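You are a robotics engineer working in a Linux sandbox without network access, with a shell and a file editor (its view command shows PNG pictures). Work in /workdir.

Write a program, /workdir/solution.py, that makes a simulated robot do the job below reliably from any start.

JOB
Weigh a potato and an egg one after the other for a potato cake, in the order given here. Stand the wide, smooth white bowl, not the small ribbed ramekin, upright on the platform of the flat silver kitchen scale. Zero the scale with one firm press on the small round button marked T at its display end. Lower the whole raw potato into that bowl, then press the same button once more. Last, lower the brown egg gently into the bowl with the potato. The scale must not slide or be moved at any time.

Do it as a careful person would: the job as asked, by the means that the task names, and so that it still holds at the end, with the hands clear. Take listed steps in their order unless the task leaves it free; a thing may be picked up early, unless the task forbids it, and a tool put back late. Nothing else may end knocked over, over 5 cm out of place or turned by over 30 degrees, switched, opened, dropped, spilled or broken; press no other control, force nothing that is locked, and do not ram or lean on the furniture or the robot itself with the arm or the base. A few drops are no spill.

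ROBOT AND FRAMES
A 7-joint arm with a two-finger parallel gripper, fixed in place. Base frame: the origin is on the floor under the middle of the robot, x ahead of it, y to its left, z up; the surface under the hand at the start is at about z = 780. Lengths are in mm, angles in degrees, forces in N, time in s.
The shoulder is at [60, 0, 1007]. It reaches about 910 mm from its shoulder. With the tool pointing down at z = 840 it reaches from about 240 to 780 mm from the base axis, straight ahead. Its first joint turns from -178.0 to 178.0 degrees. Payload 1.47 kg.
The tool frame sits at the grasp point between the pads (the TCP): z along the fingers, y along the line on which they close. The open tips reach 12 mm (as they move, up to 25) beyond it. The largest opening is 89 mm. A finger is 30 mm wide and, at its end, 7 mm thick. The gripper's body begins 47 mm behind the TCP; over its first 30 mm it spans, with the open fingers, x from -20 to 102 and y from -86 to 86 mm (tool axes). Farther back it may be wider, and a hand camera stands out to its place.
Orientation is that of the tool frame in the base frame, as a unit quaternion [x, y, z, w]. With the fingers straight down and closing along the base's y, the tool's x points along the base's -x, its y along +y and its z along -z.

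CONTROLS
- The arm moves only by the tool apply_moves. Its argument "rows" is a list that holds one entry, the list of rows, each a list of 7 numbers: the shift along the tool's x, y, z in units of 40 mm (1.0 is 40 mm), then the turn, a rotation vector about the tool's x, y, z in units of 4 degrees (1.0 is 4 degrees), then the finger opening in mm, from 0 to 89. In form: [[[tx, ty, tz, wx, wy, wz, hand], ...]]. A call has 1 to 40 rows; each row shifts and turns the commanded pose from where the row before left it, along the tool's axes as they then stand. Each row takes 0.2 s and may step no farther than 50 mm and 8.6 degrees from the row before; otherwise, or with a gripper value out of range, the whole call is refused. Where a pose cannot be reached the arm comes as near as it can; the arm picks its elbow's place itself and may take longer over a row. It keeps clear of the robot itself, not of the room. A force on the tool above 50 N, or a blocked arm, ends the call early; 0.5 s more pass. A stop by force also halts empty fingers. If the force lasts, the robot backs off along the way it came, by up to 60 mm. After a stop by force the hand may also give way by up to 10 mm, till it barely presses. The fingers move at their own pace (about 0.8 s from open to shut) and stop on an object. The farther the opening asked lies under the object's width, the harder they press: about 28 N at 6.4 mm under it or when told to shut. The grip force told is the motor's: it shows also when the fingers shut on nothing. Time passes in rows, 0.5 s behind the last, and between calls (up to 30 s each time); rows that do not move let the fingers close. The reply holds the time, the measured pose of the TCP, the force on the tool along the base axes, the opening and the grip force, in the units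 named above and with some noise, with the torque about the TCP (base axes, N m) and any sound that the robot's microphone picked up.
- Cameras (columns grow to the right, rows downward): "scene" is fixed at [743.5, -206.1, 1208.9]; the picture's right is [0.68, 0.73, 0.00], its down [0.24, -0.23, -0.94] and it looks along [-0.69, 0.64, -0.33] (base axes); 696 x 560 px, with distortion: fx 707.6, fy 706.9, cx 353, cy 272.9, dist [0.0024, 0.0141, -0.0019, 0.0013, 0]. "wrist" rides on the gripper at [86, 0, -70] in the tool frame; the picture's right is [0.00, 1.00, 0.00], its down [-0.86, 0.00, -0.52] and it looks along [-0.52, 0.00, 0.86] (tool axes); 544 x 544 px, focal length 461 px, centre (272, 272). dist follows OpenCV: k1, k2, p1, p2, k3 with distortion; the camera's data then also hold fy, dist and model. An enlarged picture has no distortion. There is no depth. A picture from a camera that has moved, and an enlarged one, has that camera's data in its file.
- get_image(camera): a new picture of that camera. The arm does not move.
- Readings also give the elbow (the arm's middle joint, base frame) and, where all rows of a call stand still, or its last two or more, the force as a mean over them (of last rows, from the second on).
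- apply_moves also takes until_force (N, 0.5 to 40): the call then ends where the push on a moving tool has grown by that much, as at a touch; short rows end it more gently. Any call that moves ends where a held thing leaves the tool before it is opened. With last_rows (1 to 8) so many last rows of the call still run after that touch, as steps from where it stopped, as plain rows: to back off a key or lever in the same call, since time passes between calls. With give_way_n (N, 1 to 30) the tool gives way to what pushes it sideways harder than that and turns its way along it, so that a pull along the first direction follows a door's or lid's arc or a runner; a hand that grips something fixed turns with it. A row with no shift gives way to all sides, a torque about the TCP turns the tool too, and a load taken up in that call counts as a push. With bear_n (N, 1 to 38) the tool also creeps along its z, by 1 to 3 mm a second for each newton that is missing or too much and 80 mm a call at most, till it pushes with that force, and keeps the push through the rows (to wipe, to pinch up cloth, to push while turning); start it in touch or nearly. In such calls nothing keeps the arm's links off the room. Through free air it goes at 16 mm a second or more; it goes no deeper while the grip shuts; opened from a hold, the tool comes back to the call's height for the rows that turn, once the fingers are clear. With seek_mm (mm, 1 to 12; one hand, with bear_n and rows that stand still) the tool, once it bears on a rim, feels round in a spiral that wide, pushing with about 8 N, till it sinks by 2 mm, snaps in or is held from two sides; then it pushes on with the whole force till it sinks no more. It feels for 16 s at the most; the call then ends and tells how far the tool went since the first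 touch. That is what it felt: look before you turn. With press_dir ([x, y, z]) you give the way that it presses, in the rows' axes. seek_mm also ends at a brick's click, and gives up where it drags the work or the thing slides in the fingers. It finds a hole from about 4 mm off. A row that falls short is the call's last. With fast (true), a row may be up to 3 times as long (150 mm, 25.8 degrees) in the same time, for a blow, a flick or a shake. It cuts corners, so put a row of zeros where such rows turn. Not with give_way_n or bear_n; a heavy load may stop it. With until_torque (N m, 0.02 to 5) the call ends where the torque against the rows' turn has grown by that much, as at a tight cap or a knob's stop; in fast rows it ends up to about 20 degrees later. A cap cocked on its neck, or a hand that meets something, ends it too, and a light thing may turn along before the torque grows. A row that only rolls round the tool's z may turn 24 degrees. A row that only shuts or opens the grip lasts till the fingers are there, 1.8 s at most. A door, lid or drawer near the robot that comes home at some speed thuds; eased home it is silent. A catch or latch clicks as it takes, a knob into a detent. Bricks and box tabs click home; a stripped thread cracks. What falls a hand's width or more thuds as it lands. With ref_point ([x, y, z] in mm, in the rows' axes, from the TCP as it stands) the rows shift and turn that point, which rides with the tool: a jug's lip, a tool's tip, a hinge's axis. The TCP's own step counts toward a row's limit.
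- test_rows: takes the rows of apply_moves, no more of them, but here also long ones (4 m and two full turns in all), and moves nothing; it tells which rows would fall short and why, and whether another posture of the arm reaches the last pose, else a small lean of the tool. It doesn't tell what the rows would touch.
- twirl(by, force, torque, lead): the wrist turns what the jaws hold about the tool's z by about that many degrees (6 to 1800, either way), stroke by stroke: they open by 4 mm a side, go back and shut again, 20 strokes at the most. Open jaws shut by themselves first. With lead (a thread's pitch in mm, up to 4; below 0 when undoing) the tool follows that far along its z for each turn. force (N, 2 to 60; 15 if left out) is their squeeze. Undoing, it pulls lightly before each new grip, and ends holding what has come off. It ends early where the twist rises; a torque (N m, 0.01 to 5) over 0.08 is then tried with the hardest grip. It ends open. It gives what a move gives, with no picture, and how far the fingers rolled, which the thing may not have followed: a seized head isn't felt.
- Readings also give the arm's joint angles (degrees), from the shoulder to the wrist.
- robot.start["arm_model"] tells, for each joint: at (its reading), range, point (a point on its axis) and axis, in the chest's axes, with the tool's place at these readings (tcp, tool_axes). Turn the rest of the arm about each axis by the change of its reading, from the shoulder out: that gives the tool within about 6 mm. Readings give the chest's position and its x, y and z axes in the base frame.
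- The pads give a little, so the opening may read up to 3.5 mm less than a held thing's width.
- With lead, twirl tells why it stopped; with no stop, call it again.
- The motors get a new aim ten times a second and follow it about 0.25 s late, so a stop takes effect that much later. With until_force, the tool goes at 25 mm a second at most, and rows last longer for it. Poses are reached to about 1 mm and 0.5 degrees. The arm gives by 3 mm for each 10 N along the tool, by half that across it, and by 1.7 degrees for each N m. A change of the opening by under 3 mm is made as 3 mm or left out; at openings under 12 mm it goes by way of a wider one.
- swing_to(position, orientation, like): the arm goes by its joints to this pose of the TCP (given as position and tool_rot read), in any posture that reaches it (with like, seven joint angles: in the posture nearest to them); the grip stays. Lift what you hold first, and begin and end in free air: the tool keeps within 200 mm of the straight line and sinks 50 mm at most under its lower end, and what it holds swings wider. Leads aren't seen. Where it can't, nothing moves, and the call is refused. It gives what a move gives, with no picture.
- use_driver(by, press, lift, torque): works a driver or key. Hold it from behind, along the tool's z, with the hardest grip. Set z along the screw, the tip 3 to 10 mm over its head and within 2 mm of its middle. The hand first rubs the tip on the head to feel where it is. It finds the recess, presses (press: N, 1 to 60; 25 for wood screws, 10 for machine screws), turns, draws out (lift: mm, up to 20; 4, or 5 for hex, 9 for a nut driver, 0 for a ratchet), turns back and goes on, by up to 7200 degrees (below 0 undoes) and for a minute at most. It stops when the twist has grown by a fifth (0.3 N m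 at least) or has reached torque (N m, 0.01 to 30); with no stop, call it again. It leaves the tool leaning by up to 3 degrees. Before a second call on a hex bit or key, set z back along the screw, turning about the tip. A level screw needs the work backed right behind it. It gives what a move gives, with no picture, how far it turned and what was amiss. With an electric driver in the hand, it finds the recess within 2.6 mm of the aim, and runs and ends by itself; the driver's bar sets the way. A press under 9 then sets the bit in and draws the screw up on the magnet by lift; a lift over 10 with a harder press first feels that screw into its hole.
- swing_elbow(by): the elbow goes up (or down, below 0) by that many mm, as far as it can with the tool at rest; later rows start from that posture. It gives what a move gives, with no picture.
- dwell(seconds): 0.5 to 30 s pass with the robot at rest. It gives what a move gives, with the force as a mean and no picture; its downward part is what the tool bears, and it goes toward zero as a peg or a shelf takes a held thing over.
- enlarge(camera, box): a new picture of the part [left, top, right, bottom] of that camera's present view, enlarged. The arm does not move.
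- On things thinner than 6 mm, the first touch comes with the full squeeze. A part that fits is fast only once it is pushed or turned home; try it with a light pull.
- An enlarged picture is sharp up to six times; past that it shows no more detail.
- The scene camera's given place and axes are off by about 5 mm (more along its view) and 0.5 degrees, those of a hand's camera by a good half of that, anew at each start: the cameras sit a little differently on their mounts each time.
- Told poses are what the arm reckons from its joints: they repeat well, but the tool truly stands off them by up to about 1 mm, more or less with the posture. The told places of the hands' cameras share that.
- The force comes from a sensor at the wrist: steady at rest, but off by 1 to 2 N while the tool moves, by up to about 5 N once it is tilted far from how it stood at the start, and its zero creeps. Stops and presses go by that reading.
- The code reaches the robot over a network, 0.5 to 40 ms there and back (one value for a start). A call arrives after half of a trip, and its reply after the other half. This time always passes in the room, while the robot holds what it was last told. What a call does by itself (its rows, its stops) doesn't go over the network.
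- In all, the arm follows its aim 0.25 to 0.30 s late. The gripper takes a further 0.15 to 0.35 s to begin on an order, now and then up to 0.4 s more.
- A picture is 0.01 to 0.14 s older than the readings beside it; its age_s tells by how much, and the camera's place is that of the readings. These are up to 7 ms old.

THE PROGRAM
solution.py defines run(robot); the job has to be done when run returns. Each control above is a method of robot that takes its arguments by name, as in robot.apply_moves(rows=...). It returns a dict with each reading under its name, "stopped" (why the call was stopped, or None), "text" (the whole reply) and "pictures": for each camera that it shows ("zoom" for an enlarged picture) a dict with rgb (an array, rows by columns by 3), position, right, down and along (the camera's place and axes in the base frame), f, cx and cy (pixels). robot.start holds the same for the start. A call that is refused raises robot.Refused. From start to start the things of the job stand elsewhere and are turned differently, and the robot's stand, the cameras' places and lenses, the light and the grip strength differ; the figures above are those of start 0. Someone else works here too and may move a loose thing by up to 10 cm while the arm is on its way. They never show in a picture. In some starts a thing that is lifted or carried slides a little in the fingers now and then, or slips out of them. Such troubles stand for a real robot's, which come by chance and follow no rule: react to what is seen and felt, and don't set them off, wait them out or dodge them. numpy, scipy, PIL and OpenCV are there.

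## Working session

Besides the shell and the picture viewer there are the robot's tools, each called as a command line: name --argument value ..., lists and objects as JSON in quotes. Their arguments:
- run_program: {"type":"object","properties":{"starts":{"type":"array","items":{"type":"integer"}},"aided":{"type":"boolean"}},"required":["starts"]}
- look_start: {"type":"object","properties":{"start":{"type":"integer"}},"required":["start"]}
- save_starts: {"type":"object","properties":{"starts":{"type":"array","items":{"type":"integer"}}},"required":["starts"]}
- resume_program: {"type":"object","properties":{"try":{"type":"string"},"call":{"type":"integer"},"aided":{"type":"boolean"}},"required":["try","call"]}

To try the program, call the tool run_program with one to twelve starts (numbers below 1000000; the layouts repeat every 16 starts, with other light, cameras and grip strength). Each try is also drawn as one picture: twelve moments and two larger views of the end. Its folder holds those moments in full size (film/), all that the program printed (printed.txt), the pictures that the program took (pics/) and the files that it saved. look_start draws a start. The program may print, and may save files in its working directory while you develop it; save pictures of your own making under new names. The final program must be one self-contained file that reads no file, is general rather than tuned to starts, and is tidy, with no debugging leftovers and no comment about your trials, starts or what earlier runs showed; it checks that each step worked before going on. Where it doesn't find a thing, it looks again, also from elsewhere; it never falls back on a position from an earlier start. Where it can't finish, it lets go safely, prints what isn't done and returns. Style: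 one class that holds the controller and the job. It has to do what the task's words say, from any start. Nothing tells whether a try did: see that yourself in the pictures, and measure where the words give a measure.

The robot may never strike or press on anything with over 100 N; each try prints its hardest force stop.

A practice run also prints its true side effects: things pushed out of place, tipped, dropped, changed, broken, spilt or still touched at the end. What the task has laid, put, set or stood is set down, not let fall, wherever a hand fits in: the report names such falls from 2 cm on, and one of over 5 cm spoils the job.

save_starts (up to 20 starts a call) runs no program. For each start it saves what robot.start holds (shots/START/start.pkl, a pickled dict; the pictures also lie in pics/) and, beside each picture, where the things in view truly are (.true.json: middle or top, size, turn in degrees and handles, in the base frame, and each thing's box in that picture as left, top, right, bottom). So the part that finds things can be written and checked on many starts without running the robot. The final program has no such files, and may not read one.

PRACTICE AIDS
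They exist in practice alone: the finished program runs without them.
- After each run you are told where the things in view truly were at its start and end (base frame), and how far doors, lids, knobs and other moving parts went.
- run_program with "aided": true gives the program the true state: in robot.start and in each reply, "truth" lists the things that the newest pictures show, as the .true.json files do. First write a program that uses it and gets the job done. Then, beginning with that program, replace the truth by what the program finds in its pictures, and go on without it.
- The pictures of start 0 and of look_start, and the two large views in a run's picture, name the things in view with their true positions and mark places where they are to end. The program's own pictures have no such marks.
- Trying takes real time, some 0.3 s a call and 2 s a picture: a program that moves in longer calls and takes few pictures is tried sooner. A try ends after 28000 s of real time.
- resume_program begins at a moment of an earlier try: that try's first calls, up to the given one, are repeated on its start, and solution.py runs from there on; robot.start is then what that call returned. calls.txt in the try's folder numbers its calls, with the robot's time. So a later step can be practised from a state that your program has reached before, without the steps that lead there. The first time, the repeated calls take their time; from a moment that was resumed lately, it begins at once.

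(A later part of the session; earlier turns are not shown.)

run_program --starts '[1013,730002,231,230,1,1012]' --aided true

```text
start 1013: the program ran to its end; ended at 363 s after 251 calls; force stops 0; side effects: none; picture: runs/022_start1013/film.png
truly, at the start (base frame, mm): serving dish middle [513.0, 178.0, 814.0], turned 77.0 degrees; kitchen scale pan top [251.0, 559.0, 798.0], turned -42.0 degrees; kitchen scale tare button middle [223.0, 445.0, 799.0], slid to -0.0 (shut 0.0, open 2.0); potato middle [105.0, 646.0, 806.0], turned -158.0 degrees; egg middle [452.0, 498.0, 813.0], turned -53.0 degrees; kitchen scale middle [239.0, 546.0, 789.0], turned -42.0 degrees
truly, at the end (base frame, mm): serving dish middle [253.0, 564.0, 832.0], turned 77.0 degrees; kitchen scale tare button middle [223.0, 445.0, 799.0], slid to -0.0 (shut 0.0, open 2.0); potato middle [244.0, 567.0, 833.0], turned -102.0 degrees; egg middle [295.0, 553.0, 854.0], turned -43.0 degrees; kitchen scale middle [239.0, 546.0, 789.0], turned -42.0 degrees; ramekin middle [438.0, 508.0, 803.0], turned -44.0 degrees; teaspoon middle [191.0, 757.0, 787.0], turned -33.0 degrees
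truly, parts that move: kitchen scale tare button slides from 0 (shut) to 2 (open) mm: -0 at the start, -0 to -0 on the way, -0 at the end
Done: the potato and the egg are weighed and lie in the bowl on the scale.

start 730002: the program ran to its end; ended at 381 s after 246 calls; force stops 0; side effects: none; picture: runs/022_start730002/film.png
truly, at the start (base frame, mm): serving dish middle [483.0, 237.0, 814.0], turned 36.0 degrees; kitchen scale pan top [310.0, 522.0, 798.0], turned -45.0 degrees; kitchen scale tare button middle [275.0, 409.0, 799.0], slid to -0.0 (shut 0.0, open 2.0); potato middle [153.0, 595.0, 806.0], turned -49.0 degrees; egg middle [523.0, 498.0, 813.0], turned -53.0 degrees; kitchen scale middle [297.0, 509.0, 789.0], turned -45.0 degrees; ramekin middle [509.0, 509.0, 803.0], turned -45.0 degrees
truly, at the end (base frame, mm): serving dish middle [311.0, 527.0, 832.0], turned 37.0 degrees; kitchen scale tare button middle [275.0, 409.0, 799.0], slid to -0.0 (shut 0.0, open 2.0); potato middle [305.0, 529.0, 832.0], turned 72.0 degrees; egg middle [349.0, 507.0, 854.0], turned -51.0 degrees; kitchen scale middle [297.0, 509.0, 789.0], turned -45.0 degrees; ramekin middle [510.0, 510.0, 803.0], turned -45.0 degrees; teaspoon middle [262.0, 757.0, 787.0], turned -33.0 degrees
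truly, parts that move: kitchen scale tare button slides from 0 (shut) to 2 (open) mm: -0 at the start, -0 to -0 on the way, -0 at the end
Done: the potato and the egg are weighed and lie in the bowl on the scale.

start 231: the program ran to its end; ended at 430 s after 307 calls; force stops 0; side effects: none; picture: runs/022_start231/film.png
truly, at the start (base frame, mm): serving dish middle [545.0, 239.0, 814.0], turned -140.0 degrees; kitchen scale pan top [253.0, 470.0, 798.0], turned -27.0 degrees; kitchen scale tare button middle [254.0, 352.0, 799.0], slid to -0.0 (shut 0.0, open 2.0); potato middle [67.0, 549.0, 806.0], turned 173.0 degrees; egg middle [523.0, 498.0, 813.0], turned -53.0 degrees; kitchen scale middle [244.0, 454.0, 789.0], turned -27.0 degrees
truly, at the end (base frame, mm): serving dish middle [252.0, 477.0, 832.0], turned -139.0 degrees; kitchen scale tare button middle [254.0, 352.0, 799.0], slid to -0.0 (shut 0.0, open 2.0); potato middle [242.0, 480.0, 833.0], turned -106.0 degrees; egg middle [294.0, 465.0, 847.0], turned -17.0 degrees; kitchen scale middle [244.0, 454.0, 789.0], turned -27.0 degrees; ramekin middle [509.0, 508.0, 803.0], turned -44.0 degrees
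truly, parts that move: kitchen scale tare button slides from 0 (shut) to 2 (open) mm: -0 at the start, -0 to -0 on the way, -0 at the end
Done: the potato and the egg are weighed and lie in the bowl on the scale.

start 230: the program ran to its end; ended at 409 s after 277 calls; force stops 0; side effects: none; picture: runs/022_start230/film.png
truly, at the start (base frame, mm): serving dish middle [496.0, 185.0, 814.0], turned -63.0 degrees; kitchen scale pan top [239.0, 451.0, 798.0], turned -45.0 degrees; kitchen scale tare button middle [204.0, 339.0, 799.0], slid to -0.0 (shut 0.0, open 2.0); potato middle [112.0, 596.0, 806.0], turned -158.0 degrees; egg middle [452.0, 427.0, 813.0], turned -53.0 degrees; kitchen scale middle [226.0, 438.0, 789.0], turned -45.0 degrees
truly, at the end (base frame, mm): serving dish middle [243.0, 457.0, 832.0], turned -62.0 degrees; kitchen scale tare button middle [204.0, 339.0, 799.0], slid to -0.0 (shut 0.0, open 2.0); potato middle [236.0, 460.0, 833.0], turned -106.0 degrees; egg middle [289.0, 458.0, 857.0], turned -18.0 degrees; kitchen scale middle [226.0, 438.0, 789.0], turned -45.0 degrees; ramekin middle [439.0, 438.0, 803.0], turned -44.0 degrees; teaspoon middle [191.0, 686.0, 787.0], turned -33.0 degrees
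truly, parts that move: kitchen scale tare button slides from 0 (shut) to 2 (open) mm: -0 at the start, -0 to -0 on the way, -0 at the end
Done: the potato and the egg are weighed and lie in the bowl on the scale.

start 1: the program ran to its end; ended at 343 s after 242 calls; force stops 0; side effects: none; picture: runs/022_start1/film.png
truly, at the start (base frame, mm): serving dish middle [336.0, 334.0, 814.0], turned 163.0 degrees; kitchen scale pan top [274.0, 557.0, 798.0], turned -45.0 degrees; kitchen scale tare button middle [240.0, 445.0, 799.0], slid to -0.0 (shut 0.0, open 2.0); potato middle [-16.0, 648.0, 806.0], turned 61.0 degrees; egg middle [488.0, 533.0, 813.0], turned -53.0 degrees; kitchen scale middle [262.0, 544.0, 789.0], turned -45.0 degrees
truly, at the end (base frame, mm): serving dish middle [277.0, 561.0, 832.0], turned 164.0 degrees; kitchen scale tare button middle [240.0, 445.0, 799.0], slid to -0.0 (shut 0.0, open 2.0); potato middle [271.0, 563.0, 833.0], turned 76.0 degrees; egg middle [315.0, 540.0, 854.0], turned -49.0 degrees; kitchen scale middle [262.0, 544.0, 789.0], turned -45.0 degrees; ramekin middle [476.0, 543.0, 803.0], turned -42.0 degrees; teaspoon middle [226.0, 792.0, 787.0], turned -33.0 degrees
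truly, parts that move: kitchen scale tare button slides from 0 (shut) to 2 (open) mm: -0 at the start, -0 to -0 on the way, -0 at the end
Done: the potato and the egg are weighed and lie in the bowl on the scale.

start 1012: the program ran to its end; ended at 380 s after 270 calls; force stops 0; side effects: none; picture: runs/022_start1012/film.png
truly, at the start (base frame, mm): serving dish middle [527.0, 201.0, 814.0], turned -160.0 degrees; kitchen scale pan top [178.0, 543.0, 798.0], turned -53.0 degrees; kitchen scale tare button middle [128.0, 436.0, 799.0], slid to -0.0 (shut 0.0, open 2.0); potato middle [53.0, 632.0, 806.0], turned -137.0 degrees; egg middle [487.0, 463.0, 813.0], turned -53.0 degrees; kitchen scale middle [164.0, 532.0, 789.0], turned -53.0 degrees; teaspoon middle [226.0, 721.0, 787.0], turned -33.0 degrees
truly, at the end (base frame, mm): serving dish middle [181.0, 548.0, 832.0], turned -160.0 degrees; kitchen scale tare button middle [128.0, 436.0, 799.0], slid to -0.0 (shut 0.0, open 2.0); potato middle [172.0, 550.0, 833.0], turned -99.0 degrees; egg middle [223.0, 538.0, 854.0], turned -35.0 degrees; kitchen scale middle [164.0, 532.0, 789.0], turned -53.0 degrees; teaspoon middle [226.0, 721.0, 787.0], turned -33.0 degrees
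truly, parts that move: kitchen scale tare button slides from 0 (shut) to 2 (open) mm: -0 at the start, -0 to -0 on the way, -0 at the end; salt spout flap turns from 0 (shut) to 55 (open) degrees: -0 at the start, -0 to -0 on the way, -0 at the end
Done: the potato and the egg are weighed and lie in the bowl on the scale.
```

```bash
cd /workdir && python3 dev/sum.py 022; python3 - <<'E'
import glob,re,numpy as np
for f in sorted(glob.glob('/workdir/runs/022_*/log.txt')):
    run=f.split('/')[-2]; L=open(f).read().split('\n')
    for i,l in enumerate(L):
        m=re.search(r'< locate  \(\{at=(\[[^\]]*\]) yaw=([-\d.]+) length=([\d.]+) width=([\d.]+).*err (\[[^\]]*\]).*dyaw ([-\d.]+) RAM \{at=(\[[^\]]*\]) yaw=0.00 score=([\d.]+)\}(\[[^\]]*\])',l)
        if m:
            e=np.array(eval(m[5])); r=np.array(eval(m[7]))[:2]-np.array(eval(m[9]))[:2]
            j=next(k for k in range(i,len(L)) if L[k].startswith('< take'))
            F=np.array([eval(x) for x in re.findall(r' F (\[[^\]]*\])','\n'.join(L[i:j]))][-9:-3]); dF=np.linalg.norm(F-F[0],axis=1).max()
            print(run,'egg',e,'ram',r.round(1),'sc',m[8],'dyaw',m[6],'w',m[4],'dF',round(dF,1),[x for x in L[i:j] if 'plan_food' in x][-1][19:90])
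E
```

```text
022_start1 |bowl GONE take:None |bowl take:3.50 set:T d3 <click> PRESS d1 |potato take:1.93 set:T d3 <click> PRESS d1 |egg take:0.60 set:T d2
      j1 29 91 j2 -41 52 j3 -20 39 j7 142  grip 12.8/24 | 66.1/24 | 41.2/6 |
022_start230 |bowl take:3.33 set:T d3 <click> PRESS d1 |potato take:1.97 set:T d3 <click> PRESS d1 |egg take:0.66 set:T d2
      j1 19 175 j2 -42 34 j3 -37 49 j7 145  grip 11.5/28 | 66.1/11 | 41.2/9 |
022_start231 |bowl take:3.24 set:T d3 <click> PRESS d1 |potato take:1.67 set:T d3 <click> PRESS d1 |egg take:0.53 set:T d2
      j1 -13 96 j2 -40 51 j3 -71 41 j7 152  grip 12.0/27 | 66.0/15 | 41.5/5 |
022_start1012 |bowl take:3.43 set:T d3 <click> PRESS dNone d1 |potato take:1.64 set:T dNone d3 <click> PRESS d1 |egg take:0.58 set:T miss d2
      j1 20 128 j2 -34 41 j3 -35 52 j7 147  grip 12.0/27 | 70.3/23 | 41.2/13 |
022_start1013 |bowl take:3.49 set:T d3 <click> PRESS d1 |potato take:1.67 set:T d3 <click> PRESS d1 |egg take:0.54 set:T d2
      j1 5 95 j2 -35 44 j3 -70 44 j7 151  grip 11.9/27 | 66.1/24 | 41.2/10 |
022_start730002 |bowl take:3.36 set:T d3 <click> PRESS d1 |potato take:1.88 set:T d3 <click> PRESS d1 |egg take:None |egg take:0.56 set:T d2
      j1 21 79 j2 -32 51 j3 -2 35 j7 143  grip 12.0/28 | 66.0/13 | 41.1/9 |
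022_start1 egg [-0.8  0. ] ram [ 0.4 -0.2] sc 0.95 dyaw 19.6 w 42.97 dF 0.7 ([477.2, 541.3, 824.6], R(yaw 321 z [0.0, 0.0, -1.0]), 48.52, 43.02)  c
022_start1012 egg [-0.7  0.2] ram [-0.7  0. ] sc 0.94 dyaw 11.2 w 41.48 dF 0.3 ([476.6, 471.9, 824.8], R(yaw 318 z [0.0, 0.0, -1.0]), 46.98, 41.48)  c
022_start1013 egg [-1.5  0.3] ram [0.2 0.2] sc 0.92 dyaw 17.9 w 41.85 dF 0.9 ([440.7, 506.9, 824.7], R(yaw 319 z [0.0, 0.0, -1.0]), 47.40, 41.90)  c
022_start230 egg [-0.1  1.2] ram [ 1.  -0.2] sc 0.94 dyaw 13.2 w 41.82 dF 1.8 ([442.0, 436.5, 824.7], R(yaw 320 z [0.0, 0.0, -1.0]), 47.32, 41.82)  c
022_start231 egg [-2.3  0.6] ram [-0.5  0.6] sc 0.84 dyaw 8.9 w 42.95 dF 1.9 ([511.3, 507.6, 824.7], R(yaw 316 z [0.0, 0.0, -1.0]), 48.45, 42.95)  c
022_start730002 egg [-0.3  1.2] ram [0.8 1.2] sc 0.94 dyaw 11.2 w 41.47 dF 0.6 ([513.0, 507.9, 824.8], R(yaw 318 z [0.0, 0.0, -1.0]), 46.97, 41.47)  c
022_start730002 egg [-0.4  1.3] ram [0.5 1.3] sc 0.93 dyaw 11.5 w 41.61 dF 0.5 ([512.8, 507.9, 824.8], R(yaw 138 z [0.0, 0.0, -1.0]), 47.11, 41.61)  c
```

```bash
cd /workdir; ls; ls dev; cat dev/build.sh; wc -l dev/*.py; cat dev/head.py
```

```text
dev
pics
runs
shots
solution.py
start0
aided.py
build.sh
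clean.py
collect.py
ctl.py
debug.py
ev.py
fault.py
head.py
job.py
lg.py
mont.py
sum.py
util.py
vision.py
cd /workdir
cat dev/head.py dev/vision.py dev/job.py > dev/clean.py
if [ "$1" = final ]; then cp dev/clean.py solution.py; else cat dev/clean.py dev/debug.py > solution.py; fi
python3 -c "import ast;ast.parse(open('solution.py').read())"
    52 dev/aided.py
   925 dev/clean.py
    19 dev/collect.py
    50 dev/ctl.py
    62 dev/debug.py
    34 dev/ev.py
    30 dev/fault.py
    54 dev/head.py
   559 dev/job.py
    21 dev/lg.py
    14 dev/mont.py
    26 dev/sum.py
    12 dev/util.py
   312 dev/vision.py
  2170 total
"""Weigh a potato and an egg, one after the other, in a bowl on a kitchen scale.

Lengths are in mm, angles in degrees and forces in N, all in the base frame.
"""
from itertools import chain, islice, product
from types import SimpleNamespace

import cv2
import numpy as np
from scipy import fft, ndimage, optimize
from scipy.spatial.transform import Rotation

# The room and the things.
TABLE = 780.0
PLATFORM = TABLE + 18.0
BUTTON_TOP = PLATFORM + 3.0
SCALE_SIZE, SCALE_CORNER = (168.0, 218.0), 18.0
DISPLAY_SIZE = (60.0, 24.0)
DISPLAY_AT, BUTTON_AT, PAN_AT = (0.0, -86.5), (55.0, -86.5), (0.0, 17.5)   # in the scale's axes
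BUTTON_RADIUS = 9.0
BOWL_RADIUS, BOWL_HEIGHT, BOWL_FLOOR = 74.5, 67.0, 8.0
RAMEKIN_RADIUS, RAMEKIN_INSIDE, RAMEKIN_HEIGHT, RAMEKIN_FLOOR = 45.7, 40.5, 45.0, 8.0

# Bounds of each food's outline from above, half its height at rest, and how far over the bowl's floor
# it comes to lie. Then for its grasp: how much wider the fingers open, the room they like beside
# them, how far under its middle their tips go, and how far under its width they are told to close.
FOOD = {
    "potato": SimpleNamespace(length=(72, 108), width=(48, 80), half_height=26.5, propped=0.0,
                              slack=18.0, margin=6.0, depth=10.0, squeeze=9.0),
    "egg": SimpleNamespace(length=(39, 66), width=(35, 50), half_height=24.0, propped=22.0,
                           slack=5.5, margin=0.3, depth=10.0, squeeze=4.5),
}

# The robot.
SHOULDER = np.array([60.0, 0.0, 1007.0])
WRIST_BEHIND, WRIST_ASIDE = 247.0, 76.0   # from the TCP to the wrist's middle
ARM_SPAN = (220.0, 638.0)                 # from the shoulder to the wrist's middle
CAMERA_AT = np.array([86.0, 0.0, -70.0])
CAMERA_SLANT = 31.1
WIDE_OPEN = 89.0
UP = np.array([0.0, 0.0, 1.0])
TOOL_DOWN = Rotation.from_quat([0, 1, 0, 0])

# The job.
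BOWL_SPOT = (PAN_AT[0] - 3.0, PAN_AT[1] + 5.0)   # leaves the hand room at the button
BARE_SPOT = (-58.0, -90.0)                       # on the scale's top, across the display from the button
GRAM_DIGITS = {"bowl": 3, "potato": 3, "egg": 2}
TRAVEL_HEIGHT = TABLE + 155.0
SWING_HEIGHT = TABLE + 300.0
VIEW_DISTANCE = {"scale": 380.0, "bowl": 330.0, "potato": 270.0, "egg": 235.0}
LEAST_SCORE = {"scale": 0.48, "bowl": 0.55, "potato": 0.3, "egg": 0.3}
ATTEMPTS = 7
```

```bash
cd /workdir; cat dev/job.py
```

```text
class Weighing:
    """Moves the arm, keeps track of the things on the table, and does the job's steps."""

    def __init__(self, robot):
        self.robot = robot
        self.now = robot.start
        self.grip = WIDE_OPEN
        self.mount = np.zeros(6)   # how the hand camera sits off its told place
        self.things = {}           # by name, as last seen
        self.snags = []            # where, and turned how, the hand was stopped short of a grasp
        self.missed_at = None      # where a last look before a grasp didn't show the thing
        self.first_bearing = bearing(self.position)

    # ------------------------------------------------------------ controller

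    @property
    def position(self):
        return np.array(self.now["position"], float)

    @property
    def rotation(self):
        return Rotation.from_quat(self.now["tool_rot"])

    @property
    def elbow_twist(self):
        """How far the elbow has wandered out of the upright plane through shoulder and wrist."""
        return abs(self.now["joint angles"][2])

    def rows_to(self, position, rotation, pace, spin):
        """Rows along a straight line, turning the way round that the last joint allows."""
        ends = ((self.position, self.rotation), (position, rotation))
        yaws = [bearing(p) - 180 - wrist_roll(p, yaw_of(r)) for p, r in ends]
        leans = [turn(UP, -yaw) * r for yaw, (_, r) in zip(yaws, ends)]
        tipping = (leans[0].inv() * leans[1]).as_rotvec(degrees=True)
        way, swivel = position - self.position, yaws[1] - yaws[0]
        count = int(np.ceil(max(1, np.linalg.norm(way) / pace, (abs(swivel) + np.linalg.norm(tipping)) / spin)))
        path = [turn(UP, yaws[0] + swivel * t) * leans[0] * turn(tipping, t) for t in np.linspace(0, 1, count + 1)]
        return [[*(a.inv().apply(way / count) / 40).tolist(),
                 *((a.inv() * b).as_rotvec(degrees=True) / 4).tolist(), float(self.grip)]
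                for a, b in zip(path, path[1:])]

    def move(self, position, rotation=None, pace=45.0, spin=8.4, **stops):
        """Go straight to a pose at pace mm and spin degrees a row; False if something stopped it."""
        rows = self.rows_to(position, self.rotation if rotation is None else rotation, pace, spin)
        for first in range(0, len(rows), 40):
            self.now = self.robot.apply_moves(rows=[rows[first:first + 40]], **stops)
            if self.now["stopped"]:
                return False
        return True

    def shift(self, way, **how):
        return self.move(self.position + way, **how)

    def rest(self, seconds=0.5):
        """Let the arm settle; gives the mean force on the tool."""
        self.now = self.robot.dwell(seconds=seconds)
        return np.array(self.now.get("mean force", self.now["contact_force"]))

    def settle_at(self, position, rotation):
        """Take out what a longer move left over; False if the arm can't get there."""
        for _ in range(3):
            self.rest()
            if np.linalg.norm(position - self.position) < 0.7:
                break
            self.move(position, rotation, pace=15, spin=4)
        return np.linalg.norm(position - self.position) < 3 and angle_between(self.rotation, rotation) < 3

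        self.grip = float(np.clip(opening, 0, WIDE_OPEN))
        self.now = self.robot.apply_moves(rows=[[[0, 0, 0, 0, 0, 0, self.grip]]])

    def holding(self):
        return self.now["opening"] > self.grip + 1.2 and self.now["finger_force"] > 2.5

    def rise(self):
        if self.position[2] < TRAVEL_HEIGHT - 3:
            self.move(at_height(self.position, TRAVEL_HEIGHT), pace=25)

    def swing_round(self, position, rotation):
        """Turn the empty hand by the joints, high over the table, and bring the elbow back on top."""
        here, there = (at_height(SHOULDER + 450 * heading(bearing(point)), SWING_HEIGHT)
                       for point in (self.position, position))
        upright = np.array([bearing(there), -10, 0, 120, 0, 60, wrist_roll(there, yaw_of(rotation))])
        self.move(here)
        try:
            self.now = self.robot.swing_to(position=there.tolist(), orientation=rotation.as_quat().tolist(),
                                           like=upright.tolist())
        except self.robot.Refused:
            self.move(there, rotation)

    def travel(self, position, rotation, opening=WIDE_OPEN):
        """Take the empty hand to a pose, over everything on the table."""
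        self.rise()
        self.grip = opening
        if self.elbow_twist > 40 or angle_between(self.rotation, rotation) > 60:
            self.swing_round(position, rotation)
        self.move(at_height(position, max(position[2], TRAVEL_HEIGHT)), rotation)
        if position[2] < TRAVEL_HEIGHT:
            self.move(position, rotation, pace=5, until_force=4)

    def set_down(self, height, weight):
        """Lower the held thing, expected to land with the TCP at height, till it is borne."""
        hanging, start = self.rest(0.8), self.position
        self.move(at_height(start, height - 4), pace=0.9, until_force=1.5 + weight / 2)
        for _ in range(50):
            push = self.rest() - hanging
            if not self.holding():
                return False
            sideways = np.hypot(*push[:2])
            if sideways > max(0.5, 0.35 * push[2]) and apart(self.position, start) < 8:
                self.shift(at_height(0.6 * push / sideways, 0))
            elif push[2] > weight + 0.2:
                return True
            else:
                self.shift(-0.7 * UP)
        return push[2] > weight / 2

    def let_go(self, slack):
        self.set_grip(self.now["opening"] + slack)
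        self.rest()
        self.shift(self.rotation.apply([0, 0, -40]), pace=5)
        self.rise()

    # ------------------------------------------------------------ looking

    def picture(self):
        self.rest()
        picture = remounted(self.robot.get_image(camera="wrist")["pictures"]["wrist"], self.mount)
        return dict(picture, free=unhidden(picture, self.position, self.rotation, self.now["opening"]))

    def look_at(self, point, distance, side=0.0):
        """A picture with the point in its middle, from as nearly above it as the arm can manage."""
        for pitch, swivel in product((CAMERA_SLANT, 20, 10, 0, 42), (side, side / 2, 0, 90)):
            rotation = tool(bearing(point) - 180 + swivel, pitch)
            gaze = (rotation * turn([0, 1, 0], -CAMERA_SLANT)).apply(UP)
            position = point - distance * gaze - rotation.apply(CAMERA_AT)
            if reachable(position, rotation):
                self.travel(position, rotation)
                return self.picture()
        raise RuntimeError("a place that has to be looked at is out of reach")

    def in_bowl(self, point):
        return "bowl" in self.things and apart(point, self.things["bowl"].at) < BOWL_RADIUS - 10

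    def resting_height(self, name, point):
        """How high the bowl's rim or a food's middle would be, were it at this point."""
        ground = TABLE
        if name in FOOD and self.in_bowl(point):
            ground = self.things["bowl"].at[2] - BOWL_HEIGHT + BOWL_FLOOR + FOOD[name].propped
        elif name == "egg" and "ramekin" in self.things and apart(point, self.things["ramekin"].at) < 30:
            ground = TABLE + RAMEKIN_FLOOR
        elif "scale" in self.things and gap_to("scale", self.things["scale"], at_height(point, TABLE)[None]) < 0:
            ground = PLATFORM
        return ground + (BOWL_HEIGHT if name == "bowl" else FOOD[name].half_height)

    def detect(self, name, picture, near, within):
        """The thing as this picture shows it within that distance of near, or None."""
        if name == "scale":
            found = find_scale(picture, near, within)
        else:
            for _ in range(2):
                level = at_height(near, self.resting_height(name, near))
                found = (find_bowl(picture, level, within) if name == "bowl"
                         else find_food(picture, name, level, within))
                if found is None:
                    return None
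                near, within = found.at, 25
                if name == "egg":
                    self.note_ramekin(picture, near)
        return found if found.score > LEAST_SCORE[name] and apart(found.at, SHOULDER) < 820 else None

    def note_ramekin(self, picture, near):
        ramekin = match_outline(picture, RAMEKIN_OUTLINE, at_height(near, TABLE + RAMEKIN_HEIGHT), 90, 0.8)
        if ramekin.score > 0.45:
            self.things["ramekin"] = ramekin

    def overviews(self):
        """Pictures from high up, fanning out from where the hand began; then from other places."""
        for radius, shift, side in ((470, 0, 0), (600, 17, 40), (380, -17, -40)):
            for offset in (0, -35, 35, -70, 70, -105, 105):
                direction = self.first_bearing + offset + shift
                if -30 < direction < 125:
                    spot = at_height(SHOULDER + radius * heading(direction), TABLE)
                    yield spot, self.look_at(spot, 490, side)

    def survey(self):
        """Note roughly where everything is."""
        for spot, picture in islice(self.overviews(), 5):
            for name in LEAST_SCORE:
                found = self.detect(name, picture, spot, 330)
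                if found and (name not in self.things or found.score > self.things[name].score):
                    self.things[name] = found
            if all(name in self.things for name in LEAST_SCORE):
                return

    def leads(self, name):
        """Places where the thing may be: where it was, near there, then anywhere."""
        if name in self.things:
            last = self.things[name].at
            yield last
            views = chain(((last, self.look_at(last, 440, side)) for side in (0, 70)), self.overviews())
        else:
            views = self.overviews()
        for spot, picture in views:
            found = self.detect(name, picture, spot, 330)
            if found:
                yield found.at

    def locate(self, name):
        """Find the thing and measure it in a close, centred view; gives it and that picture."""
        for lead in self.leads(name):
            misses = 0
            for _ in range(4):
                picture = self.look_at(lead, VIEW_DISTANCE[name], 70 * misses)
                found = self.detect(name, picture, lead, 130)
                if found and apart(found.at, lead) < 30:
                    self.things[name] = found
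                    return found, picture
                lead, misses = (found.at, misses) if found else (lead, misses + 1)
                if misses > 1:
                    break
        raise RuntimeError(f"the {name} is nowhere to be seen")

    def calibrate(self):
        """Work out how the hand camera sits on its mount.

        How large the scale looks tells its place along the view; the display seen from all round, the rest.
        """
        scale, overhead = self.locate("scale")
        self.mount[2] += max(range(-14, 15), key=lambda nearer: match_outline(
            overhead, SCALE_OUTLINE, scale.at - nearer * overhead["along"], 6, 1.5, [scale.yaw]).score)
        sightings = []
        for distance, side, spot in ((380, 0, PAN_AT), (240, -120, DISPLAY_AT), (240, 0, (0, -40)),
                                     (240, 120, DISPLAY_AT)):
            picture = self.look_at(on_scale(scale, spot, PLATFORM), distance, side)
            panel = find_panel(picture, scale)
            if panel.score > 0.5:
                sightings.append((picture, project(picture, on_scale(panel, DISPLAY_AT, PLATFORM))))
        if len(sightings) < 3:
            return

        def misfit(mount):
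            places = np.array([on_plane(remounted(p, mount), pixel, PLATFORM) for p, pixel in sightings])
            return np.append((places - places.mean(0)) / 0.5, mount / [3, 3, 1, 0.3, 0.3, 0.3])

        fit = optimize.least_squares(misfit, np.zeros(6))
        if fit.cost < 25:
            self.mount = self.mount + fit.x

    def readings(self):
        """How many digits the scale shows, seen from one place after another. Keeps its place exact."""
        for number, aim in enumerate(((15, -86), (-50, -120), (70, -130), (0, -40), (15, -150), (15, -86))):
            scale = self.things["scale"]
            picture = self.look_at(on_scale(scale, aim, PLATFORM), 260)
            panel = find_panel(picture, scale)
            if panel.score > 0.55:
                self.things["scale"] = panel
                digits = digits_shown(picture, panel)
                if digits:
                    yield digits
            elif number == 2:
                self.locate("scale")
        raise RuntimeError("the scale's display can't be read")

    def read_display(self, expected):
        """How many digits the scale shows; an unexpected count is read again from elsewhere."""
        readings = self.readings()
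        return expected if next(readings) == expected else next(readings)

    # ------------------------------------------------------------ planning

    def gaps(self, points, ignoring=()):
        """How far each point keeps off the table and the known things."""
        return np.min([points[..., 2] - TABLE] + [gap_to(name, thing, points)
                                                  for name, thing in self.things.items()
                                                  if name not in ignoring], 0)

    def room(self, position, rotation, opening, ignoring=()):
        return self.gaps(position + rotation.apply(hand_points(opening)), ignoring).min()

    @staticmethod
    def cheapest(options, purpose):
        """The option of least cost, out of tuples that begin with their cost."""
        if not options:
            raise RuntimeError(f"the arm has no way to {purpose}")
        return min(options, key=lambda option: option[0])[1:]

    def snagged(self, thing, rotation):
        """How often the hand was stopped on its way down to the thing, turned about like this."""
        return sum(apart(thing.at, at) < 10 and angle_between(rotation, earlier) < 60
                   for at, earlier in self.snags)

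    def plan_bowl_grasp(self, bowl, goal):
        """A pinch across the rim, leaning with the wall, that also serves at the goal."""
        options = []
        toward_robot = angle_of(2 * SHOULDER - bowl.at - goal)
        for swivel, facing in product(range(-180, 180, 10), (90, -90)):
            side = toward_robot + swivel
            rotation = turn(heading(side + 90), 17) * tool(side + facing)
            offset = (BOWL_RADIUS - 2.5) * heading(side) - 2 * UP
            ends = (bowl.at + offset, goal + offset)
            if all(reachable(end + lift * UP, rotation) for end in ends for lift in (0, 70)):
                room = min(self.room(end, rotation, 40, ["bowl"]) for end in ends)
                roll = max(abs(wrist_roll(end, side + facing)) for end in ends)
                cost = abs(swivel) + 0.3 * roll - 8 * min(room, 20) + 100 * self.snagged(bowl, rotation)
                options.append((cost, ends[0], rotation))
        return self.cheapest(options, "take the bowl")

    def plan_food_grasp(self, name, food):
        """A grasp across the food's narrow side, as central as the things around it allow.

        The camera side of the hand is kept toward the scale, over ground that is known.
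        """
        kind, options = FOOD[name], []
        nudges = np.array(list(product(np.arange(-13, 13.1, 1.0), (-1, 0, 1), (-4, -2, 0))), float)
        inward = heading(angle_of(self.things["scale"].at - food.at))
        for swivel, flip, lean in product(range(-42, 43, 6), (0, 180), (0, 12, 24)):
            width = np.hypot(food.width * np.cos(np.radians(swivel)), food.length * np.sin(np.radians(swivel)))
            opening = min(width + kind.slack, WIDE_OPEN)
            rotation = turn(heading(bearing(food.at) - 90), lean) * tool(food.yaw + swivel + flip)
            middle = food.at + rotation.apply([0, 0, kind.depth - tip_reach(width)])
            if opening < width + 5 or not all(reachable(middle + lift * UP, rotation) for lift in (0, 100)):
                continue
            places = middle + rotation.apply(nudges)
            hand = rotation.apply(np.concatenate([hand_points(opening), hand_points(width)]))
            room = self.gaps(places[:, None] + hand, [name]).min(1)
            cost = (np.abs(nudges) @ [0.5, 2.5, 0.6] - 5 * np.minimum(room, kind.margin)
                    + 0.2 * abs(swivel) + 0.2 * lean - rotation.apply([1, 0, 0]) @ inward
                    + 8 * self.snagged(food, rotation))
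            options.append((cost.min(), places[cost.argmin()], rotation, opening, width))
        return self.cheapest(options, f"take the {name}")

    def plan_potato_place(self, potato, position, rotation):
        """Lay the potato to one side of the bowl's floor, which leaves the egg the other side."""
        bowl, options = self.things["bowl"], []
        floor = bowl.at - (BOWL_HEIGHT - BOWL_FLOOR - FOOD["potato"].half_height) * UP
        away = bowl.at - self.things["egg"].at if "egg" in self.things else heading(bearing(bowl.at) + 90)
        ways = product((90, -90), (0, -35, 35), (90, -90), (0, 5, 10), range(0, 15, 2))
        for side, swivel, flip, roll, aside in ways:
            side += bearing(bowl.at) + swivel
            change = turn(heading(side - 90), roll) * turn(UP, side + flip - potato.yaw)
            place = floor + aside * heading(side) + change.apply(position - potato.at)
            if all(reachable(place + lift * UP, change * rotation) for lift in (0, 90)):
                room = self.room(place, change * rotation, potato.width + 5, ["potato"])
                cost = (0.05 * abs(swivel) + 0.3 * change.magnitude() - 4 * min(room, 1.5)
                        - aside - 0.4 * roll - np.sign(away @ heading(side)))
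                options.append((cost, place, change * rotation))
        return self.cheapest(options, "put the potato into the bowl")

    def plan_egg_place(self, egg, position, rotation):
        """The lowest place beside the potato that the egg and the fingers can both get down to."""
        bowl, options = self.things["bowl"], []
        levels = bowl.at[2] + np.arange(-38.0, 30.0)
        for side, flip, tip in product(range(0, 360, 15), (0, 180), (0, 12, 24)):
            change = turn(heading(side + 90), tip) * turn(UP, side + flip - yaw_of(rotation))
            hold = change.apply(position - egg.at)
            if not all(reachable(bowl.at + hold + lift * UP, change * rotation) for lift in (0, 60)):
                continue
            hand = hold + (change * rotation).apply(hand_points(egg.width + 3))
            hand = hand[hand[:, 2] < 55]
            for out in range(30, 50, 3):
                middles = at_height(bowl.at + out * heading(side), 0) + levels[:, None] * UP
                fits = np.minimum(self.gaps(middles, ["egg"]) - 22,
                                  self.gaps(middles[:, None] + hand, ["egg"]).min(1)) > 0
                if fits.any():
                    middle = middles[fits.argmax()]
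                    options.append((middle[2] + 0.1 * tip, middle + hold, change * rotation))
        return self.cheapest(options, "put the egg into the bowl")

    def bowl_route(self, start, goal):
        """Waypoints that take the low-carried bowl around the egg's ramekin and the potato."""
        route, way = [], at_height(goal - start, 0)
        for name in FOOD:
            if name in self.things and np.linalg.norm(way) > 50:
                other = self.things[name].at
                share = (other - start) @ way / (way @ way)
                beside = at_height(start + share * way - other, 0)
                if 0.1 < share < 0.9 and np.linalg.norm(beside) < 150:
                    route.append((share, other + 150 * heading(angle_of(beside))))
        return [point for _, point in sorted(route, key=lambda stop: stop[0])] + [goal]

    # ------------------------------------------------------------ handling

    def take(self, name, position, rotation, opening, closed):
        """Come down on the thing, grip it and lift it a little; gives its weight, or None.

        Where it is tight, the fingertips pass the narrowest place on its roomier side.
        """
        thing, along = self.things[name], rotation.apply(UP)
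        entry = max((position + rotation.apply([*aside, -16]) for aside in product((0, -5, 5), (0, -1.5, 1.5))),
                    key=lambda place: min(self.room(place, rotation, opening, [name]), 5))
        hover = entry - (18 if name == "bowl" else 30) * along
        self.travel(hover, rotation, opening)
        if not self.now["stopped"] and self.settle_at(hover, rotation):
            if not self.still_there(name, thing):
                return None
            empty = self.rest()
            if self.move(entry, rotation, pace=1.5, until_force=3):
                self.move(position, rotation, pace=1.5, until_force=3)
            self.rest()
        if (position - self.position) @ along > 5:
            self.snags.append((thing.at, rotation))
            self.shift(-30 * along, pace=8)
            return None
        self.set_grip(closed)
        self.rest()
        if self.holding():
            self.shift(15 * UP, pace=3)
        weight = empty[2] - self.rest(0.8)[2]
        if self.holding():
            return max(weight, 0.3)
        self.set_grip(opening)
        return None

    def still_there(self, name, thing):
        """A last look from just above the grasp. A thing found twice at one place is trusted to be there."""
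        picture = self.picture()
        if name == "bowl":
            found = match_outline(picture, BOWL_OUTLINE, thing.at, 25, 1.0)
            found = found if found.score > 0.12 else None
        else:
            found = find_food(picture, name, thing.at, 30)
        if found and apart(found.at, thing.at) < 13:
            return True
        found_again = self.missed_at is not None and apart(self.missed_at, thing.at) < 5
        self.missed_at = thing.at
        return found_again

    def carry(self, position, rotation=None, pace=14.0):
        """Move the held thing; False if it has left the fingers."""
        if not self.move(position, rotation, pace=pace, spin=6):
            self.rest(1.0)
            if self.holding():
                raise RuntimeError("the hand met something on its way")
        if self.elbow_twist > 25:
            self.now = self.robot.swing_elbow(by=300)
        return self.holding()

    def move_bowl(self, bowl, goal):
        position, rotation = self.plan_bowl_grasp(bowl, goal)
        weight = self.take("bowl", position, rotation, 40, 0)
        if weight is None:
            return
        offset = position - bowl.at
        height = goal[2] + offset[2] + 27
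        route = [bowl.at] + self.bowl_route(bowl.at, goal)
        if all(self.carry(at_height(point + offset, height), rotation, pace=10) for point in route):
            self.settle_at(at_height(goal + offset, height), rotation)
            if not self.set_down(goal[2] + offset[2], weight) and self.holding():
                raise RuntimeError("the bowl doesn't come to stand on the scale")
        bowl.at = at_height(self.position - offset, bowl.at[2])
        self.let_go(24)

    def move_food(self, name, food):
        """Take the food to the bowl and lower it in; False if the fingers missed or lost it."""
        position, rotation, opening, width = self.plan_food_grasp(name, food)
        plan_place = self.plan_potato_place if name == "potato" else self.plan_egg_place
        place, facing = plan_place(food, position, rotation)
        weight = self.take(name, position, rotation, opening, width - FOOD[name].squeeze)
        if weight is None:
            return False
        height = self.things["bowl"].at[2] + FOOD[name].half_height + 22 + position[2] - food.at[2]
        above, borne = at_height(place, height), False
        if (self.carry(at_height(position, height), rotation) and self.carry(above, facing)
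                and self.settle_at(above, facing) and self.carry(place + 25 * UP, facing, pace=6)):
            borne = self.set_down(place[2], weight)
        if self.holding() and not borne:
            raise RuntimeError(f"the {name} doesn't come to rest in the bowl")
        food.at = at_height(self.position, self.resting_height(name, self.position))
        food.yaw += yaw_of(self.rotation) - yaw_of(rotation)
        self.let_go(7)
        return borne

    def press(self, spot, height, force):
        """One press on the scale with the shut fingertips, straight down, the hand turned clear of the bowl."""
        target, options = on_scale(self.things["scale"], spot, height), []
        for yaw, aside in product(range(0, 360, 5), (-4, 0, 4)):
            position = target + aside * heading(yaw) + tip_reach(0) * UP
            if reachable(position, tool(yaw)):
                room = self.room(position - 3 * UP, tool(yaw), 0, ["scale"])
                options.append((0.5 * abs(aside) - min(room, 20), position, tool(yaw)))
        position, rotation = self.cheapest(options, "reach the scale's display end")
        self.travel(position + 50 * UP, rotation, 0)
        self.move(position + 6 * UP, rotation, pace=5, until_force=4)
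        if self.now["stopped"] or not self.settle_at(position + 6 * UP, rotation):
            return
        down, up = [0, 0, 0.5 / 40, 0, 0, 0, 0], [0, 0, -5 / 40, 0, 0, 0, 0]
        rows = [down] * int(22 + 0.7 * force) + [up] * 4
        self.now = self.robot.apply_moves(rows=[rows], until_force=force, last_rows=4)

    # ------------------------------------------------------------ the job

    def shows_weight(self, name):
        """Whether the scale shows a weight; a display stuck at an unlikely one gets a light tap beside it."""
        digits = self.read_display(GRAM_DIGITS[name])
        if digits not in (1, GRAM_DIGITS[name]):
            self.press(BARE_SPOT, PLATFORM, 1.5)
            digits = self.read_display(GRAM_DIGITS[name])
        return digits > 1

    def stand_bowl(self):
        self.survey()
        self.calibrate()
        for _ in range(ATTEMPTS):
            goal = on_scale(self.locate("scale")[0], BOWL_SPOT, PLATFORM + BOWL_HEIGHT)
            bowl, _ = self.locate("bowl")
            if apart(bowl.at, goal) < 12 and self.shows_weight("bowl"):
                return
            self.move_bowl(bowl, goal)
        raise RuntimeError("the bowl doesn't stand on the scale's platform")

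    def zero_scale(self):
        for force in (6, 6, 12, 20):
            self.press(BUTTON_AT, BUTTON_TOP, force)
            if self.read_display(1) == 1:
                return
        raise RuntimeError("the scale doesn't go to zero")

    def weighed(self, name):
        """Whether the zeroed scale shows a weight again, and the food isn't seen beside the bowl."""
        bowl, picture = self.locate("bowl")
        food = self.detect(name, picture, bowl.at, 160)
        if food:
            self.things[name] = food
        return (food is None or self.in_bowl(food.at)) and self.shows_weight(name)

    def add(self, name):
        for _ in range(ATTEMPTS):
            food, _ = self.locate(name)
            if (self.in_bowl(food.at) or self.move_food(name, food)) and self.weighed(name):
                return
        raise RuntimeError(f"the {name} isn't in the bowl")

    def give_up(self):
        """Put down whatever is held where it is, and draw the hand back."""
        if self.holding():
            self.move(at_height(self.position, TABLE + 20), pace=2, until_force=2.5)
            self.let_go(12)
        self.rise()

    def run(self):
        steps = [("stand the bowl on the scale", self.stand_bowl),
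                 ("zero the scale", self.zero_scale),
                 ("lower the potato into the bowl", lambda: self.add("potato")),
                 ("zero the scale again", self.zero_scale),
                 ("lower the egg into the bowl", lambda: self.add("egg"))]
        for number, (_, step) in enumerate(steps):
            try:
                step()
            except (RuntimeError, self.robot.Refused) as trouble:
                self.give_up()
                print(f"Stopped: {trouble}. Not done: {'; '.join(name for name, _ in steps[number:])}.")
                return
        self.shift(60 * UP)
        print("Done: the potato and the egg are weighed and lie in the bowl on the scale.")


def run(robot):
    Weighing(robot).run()
```

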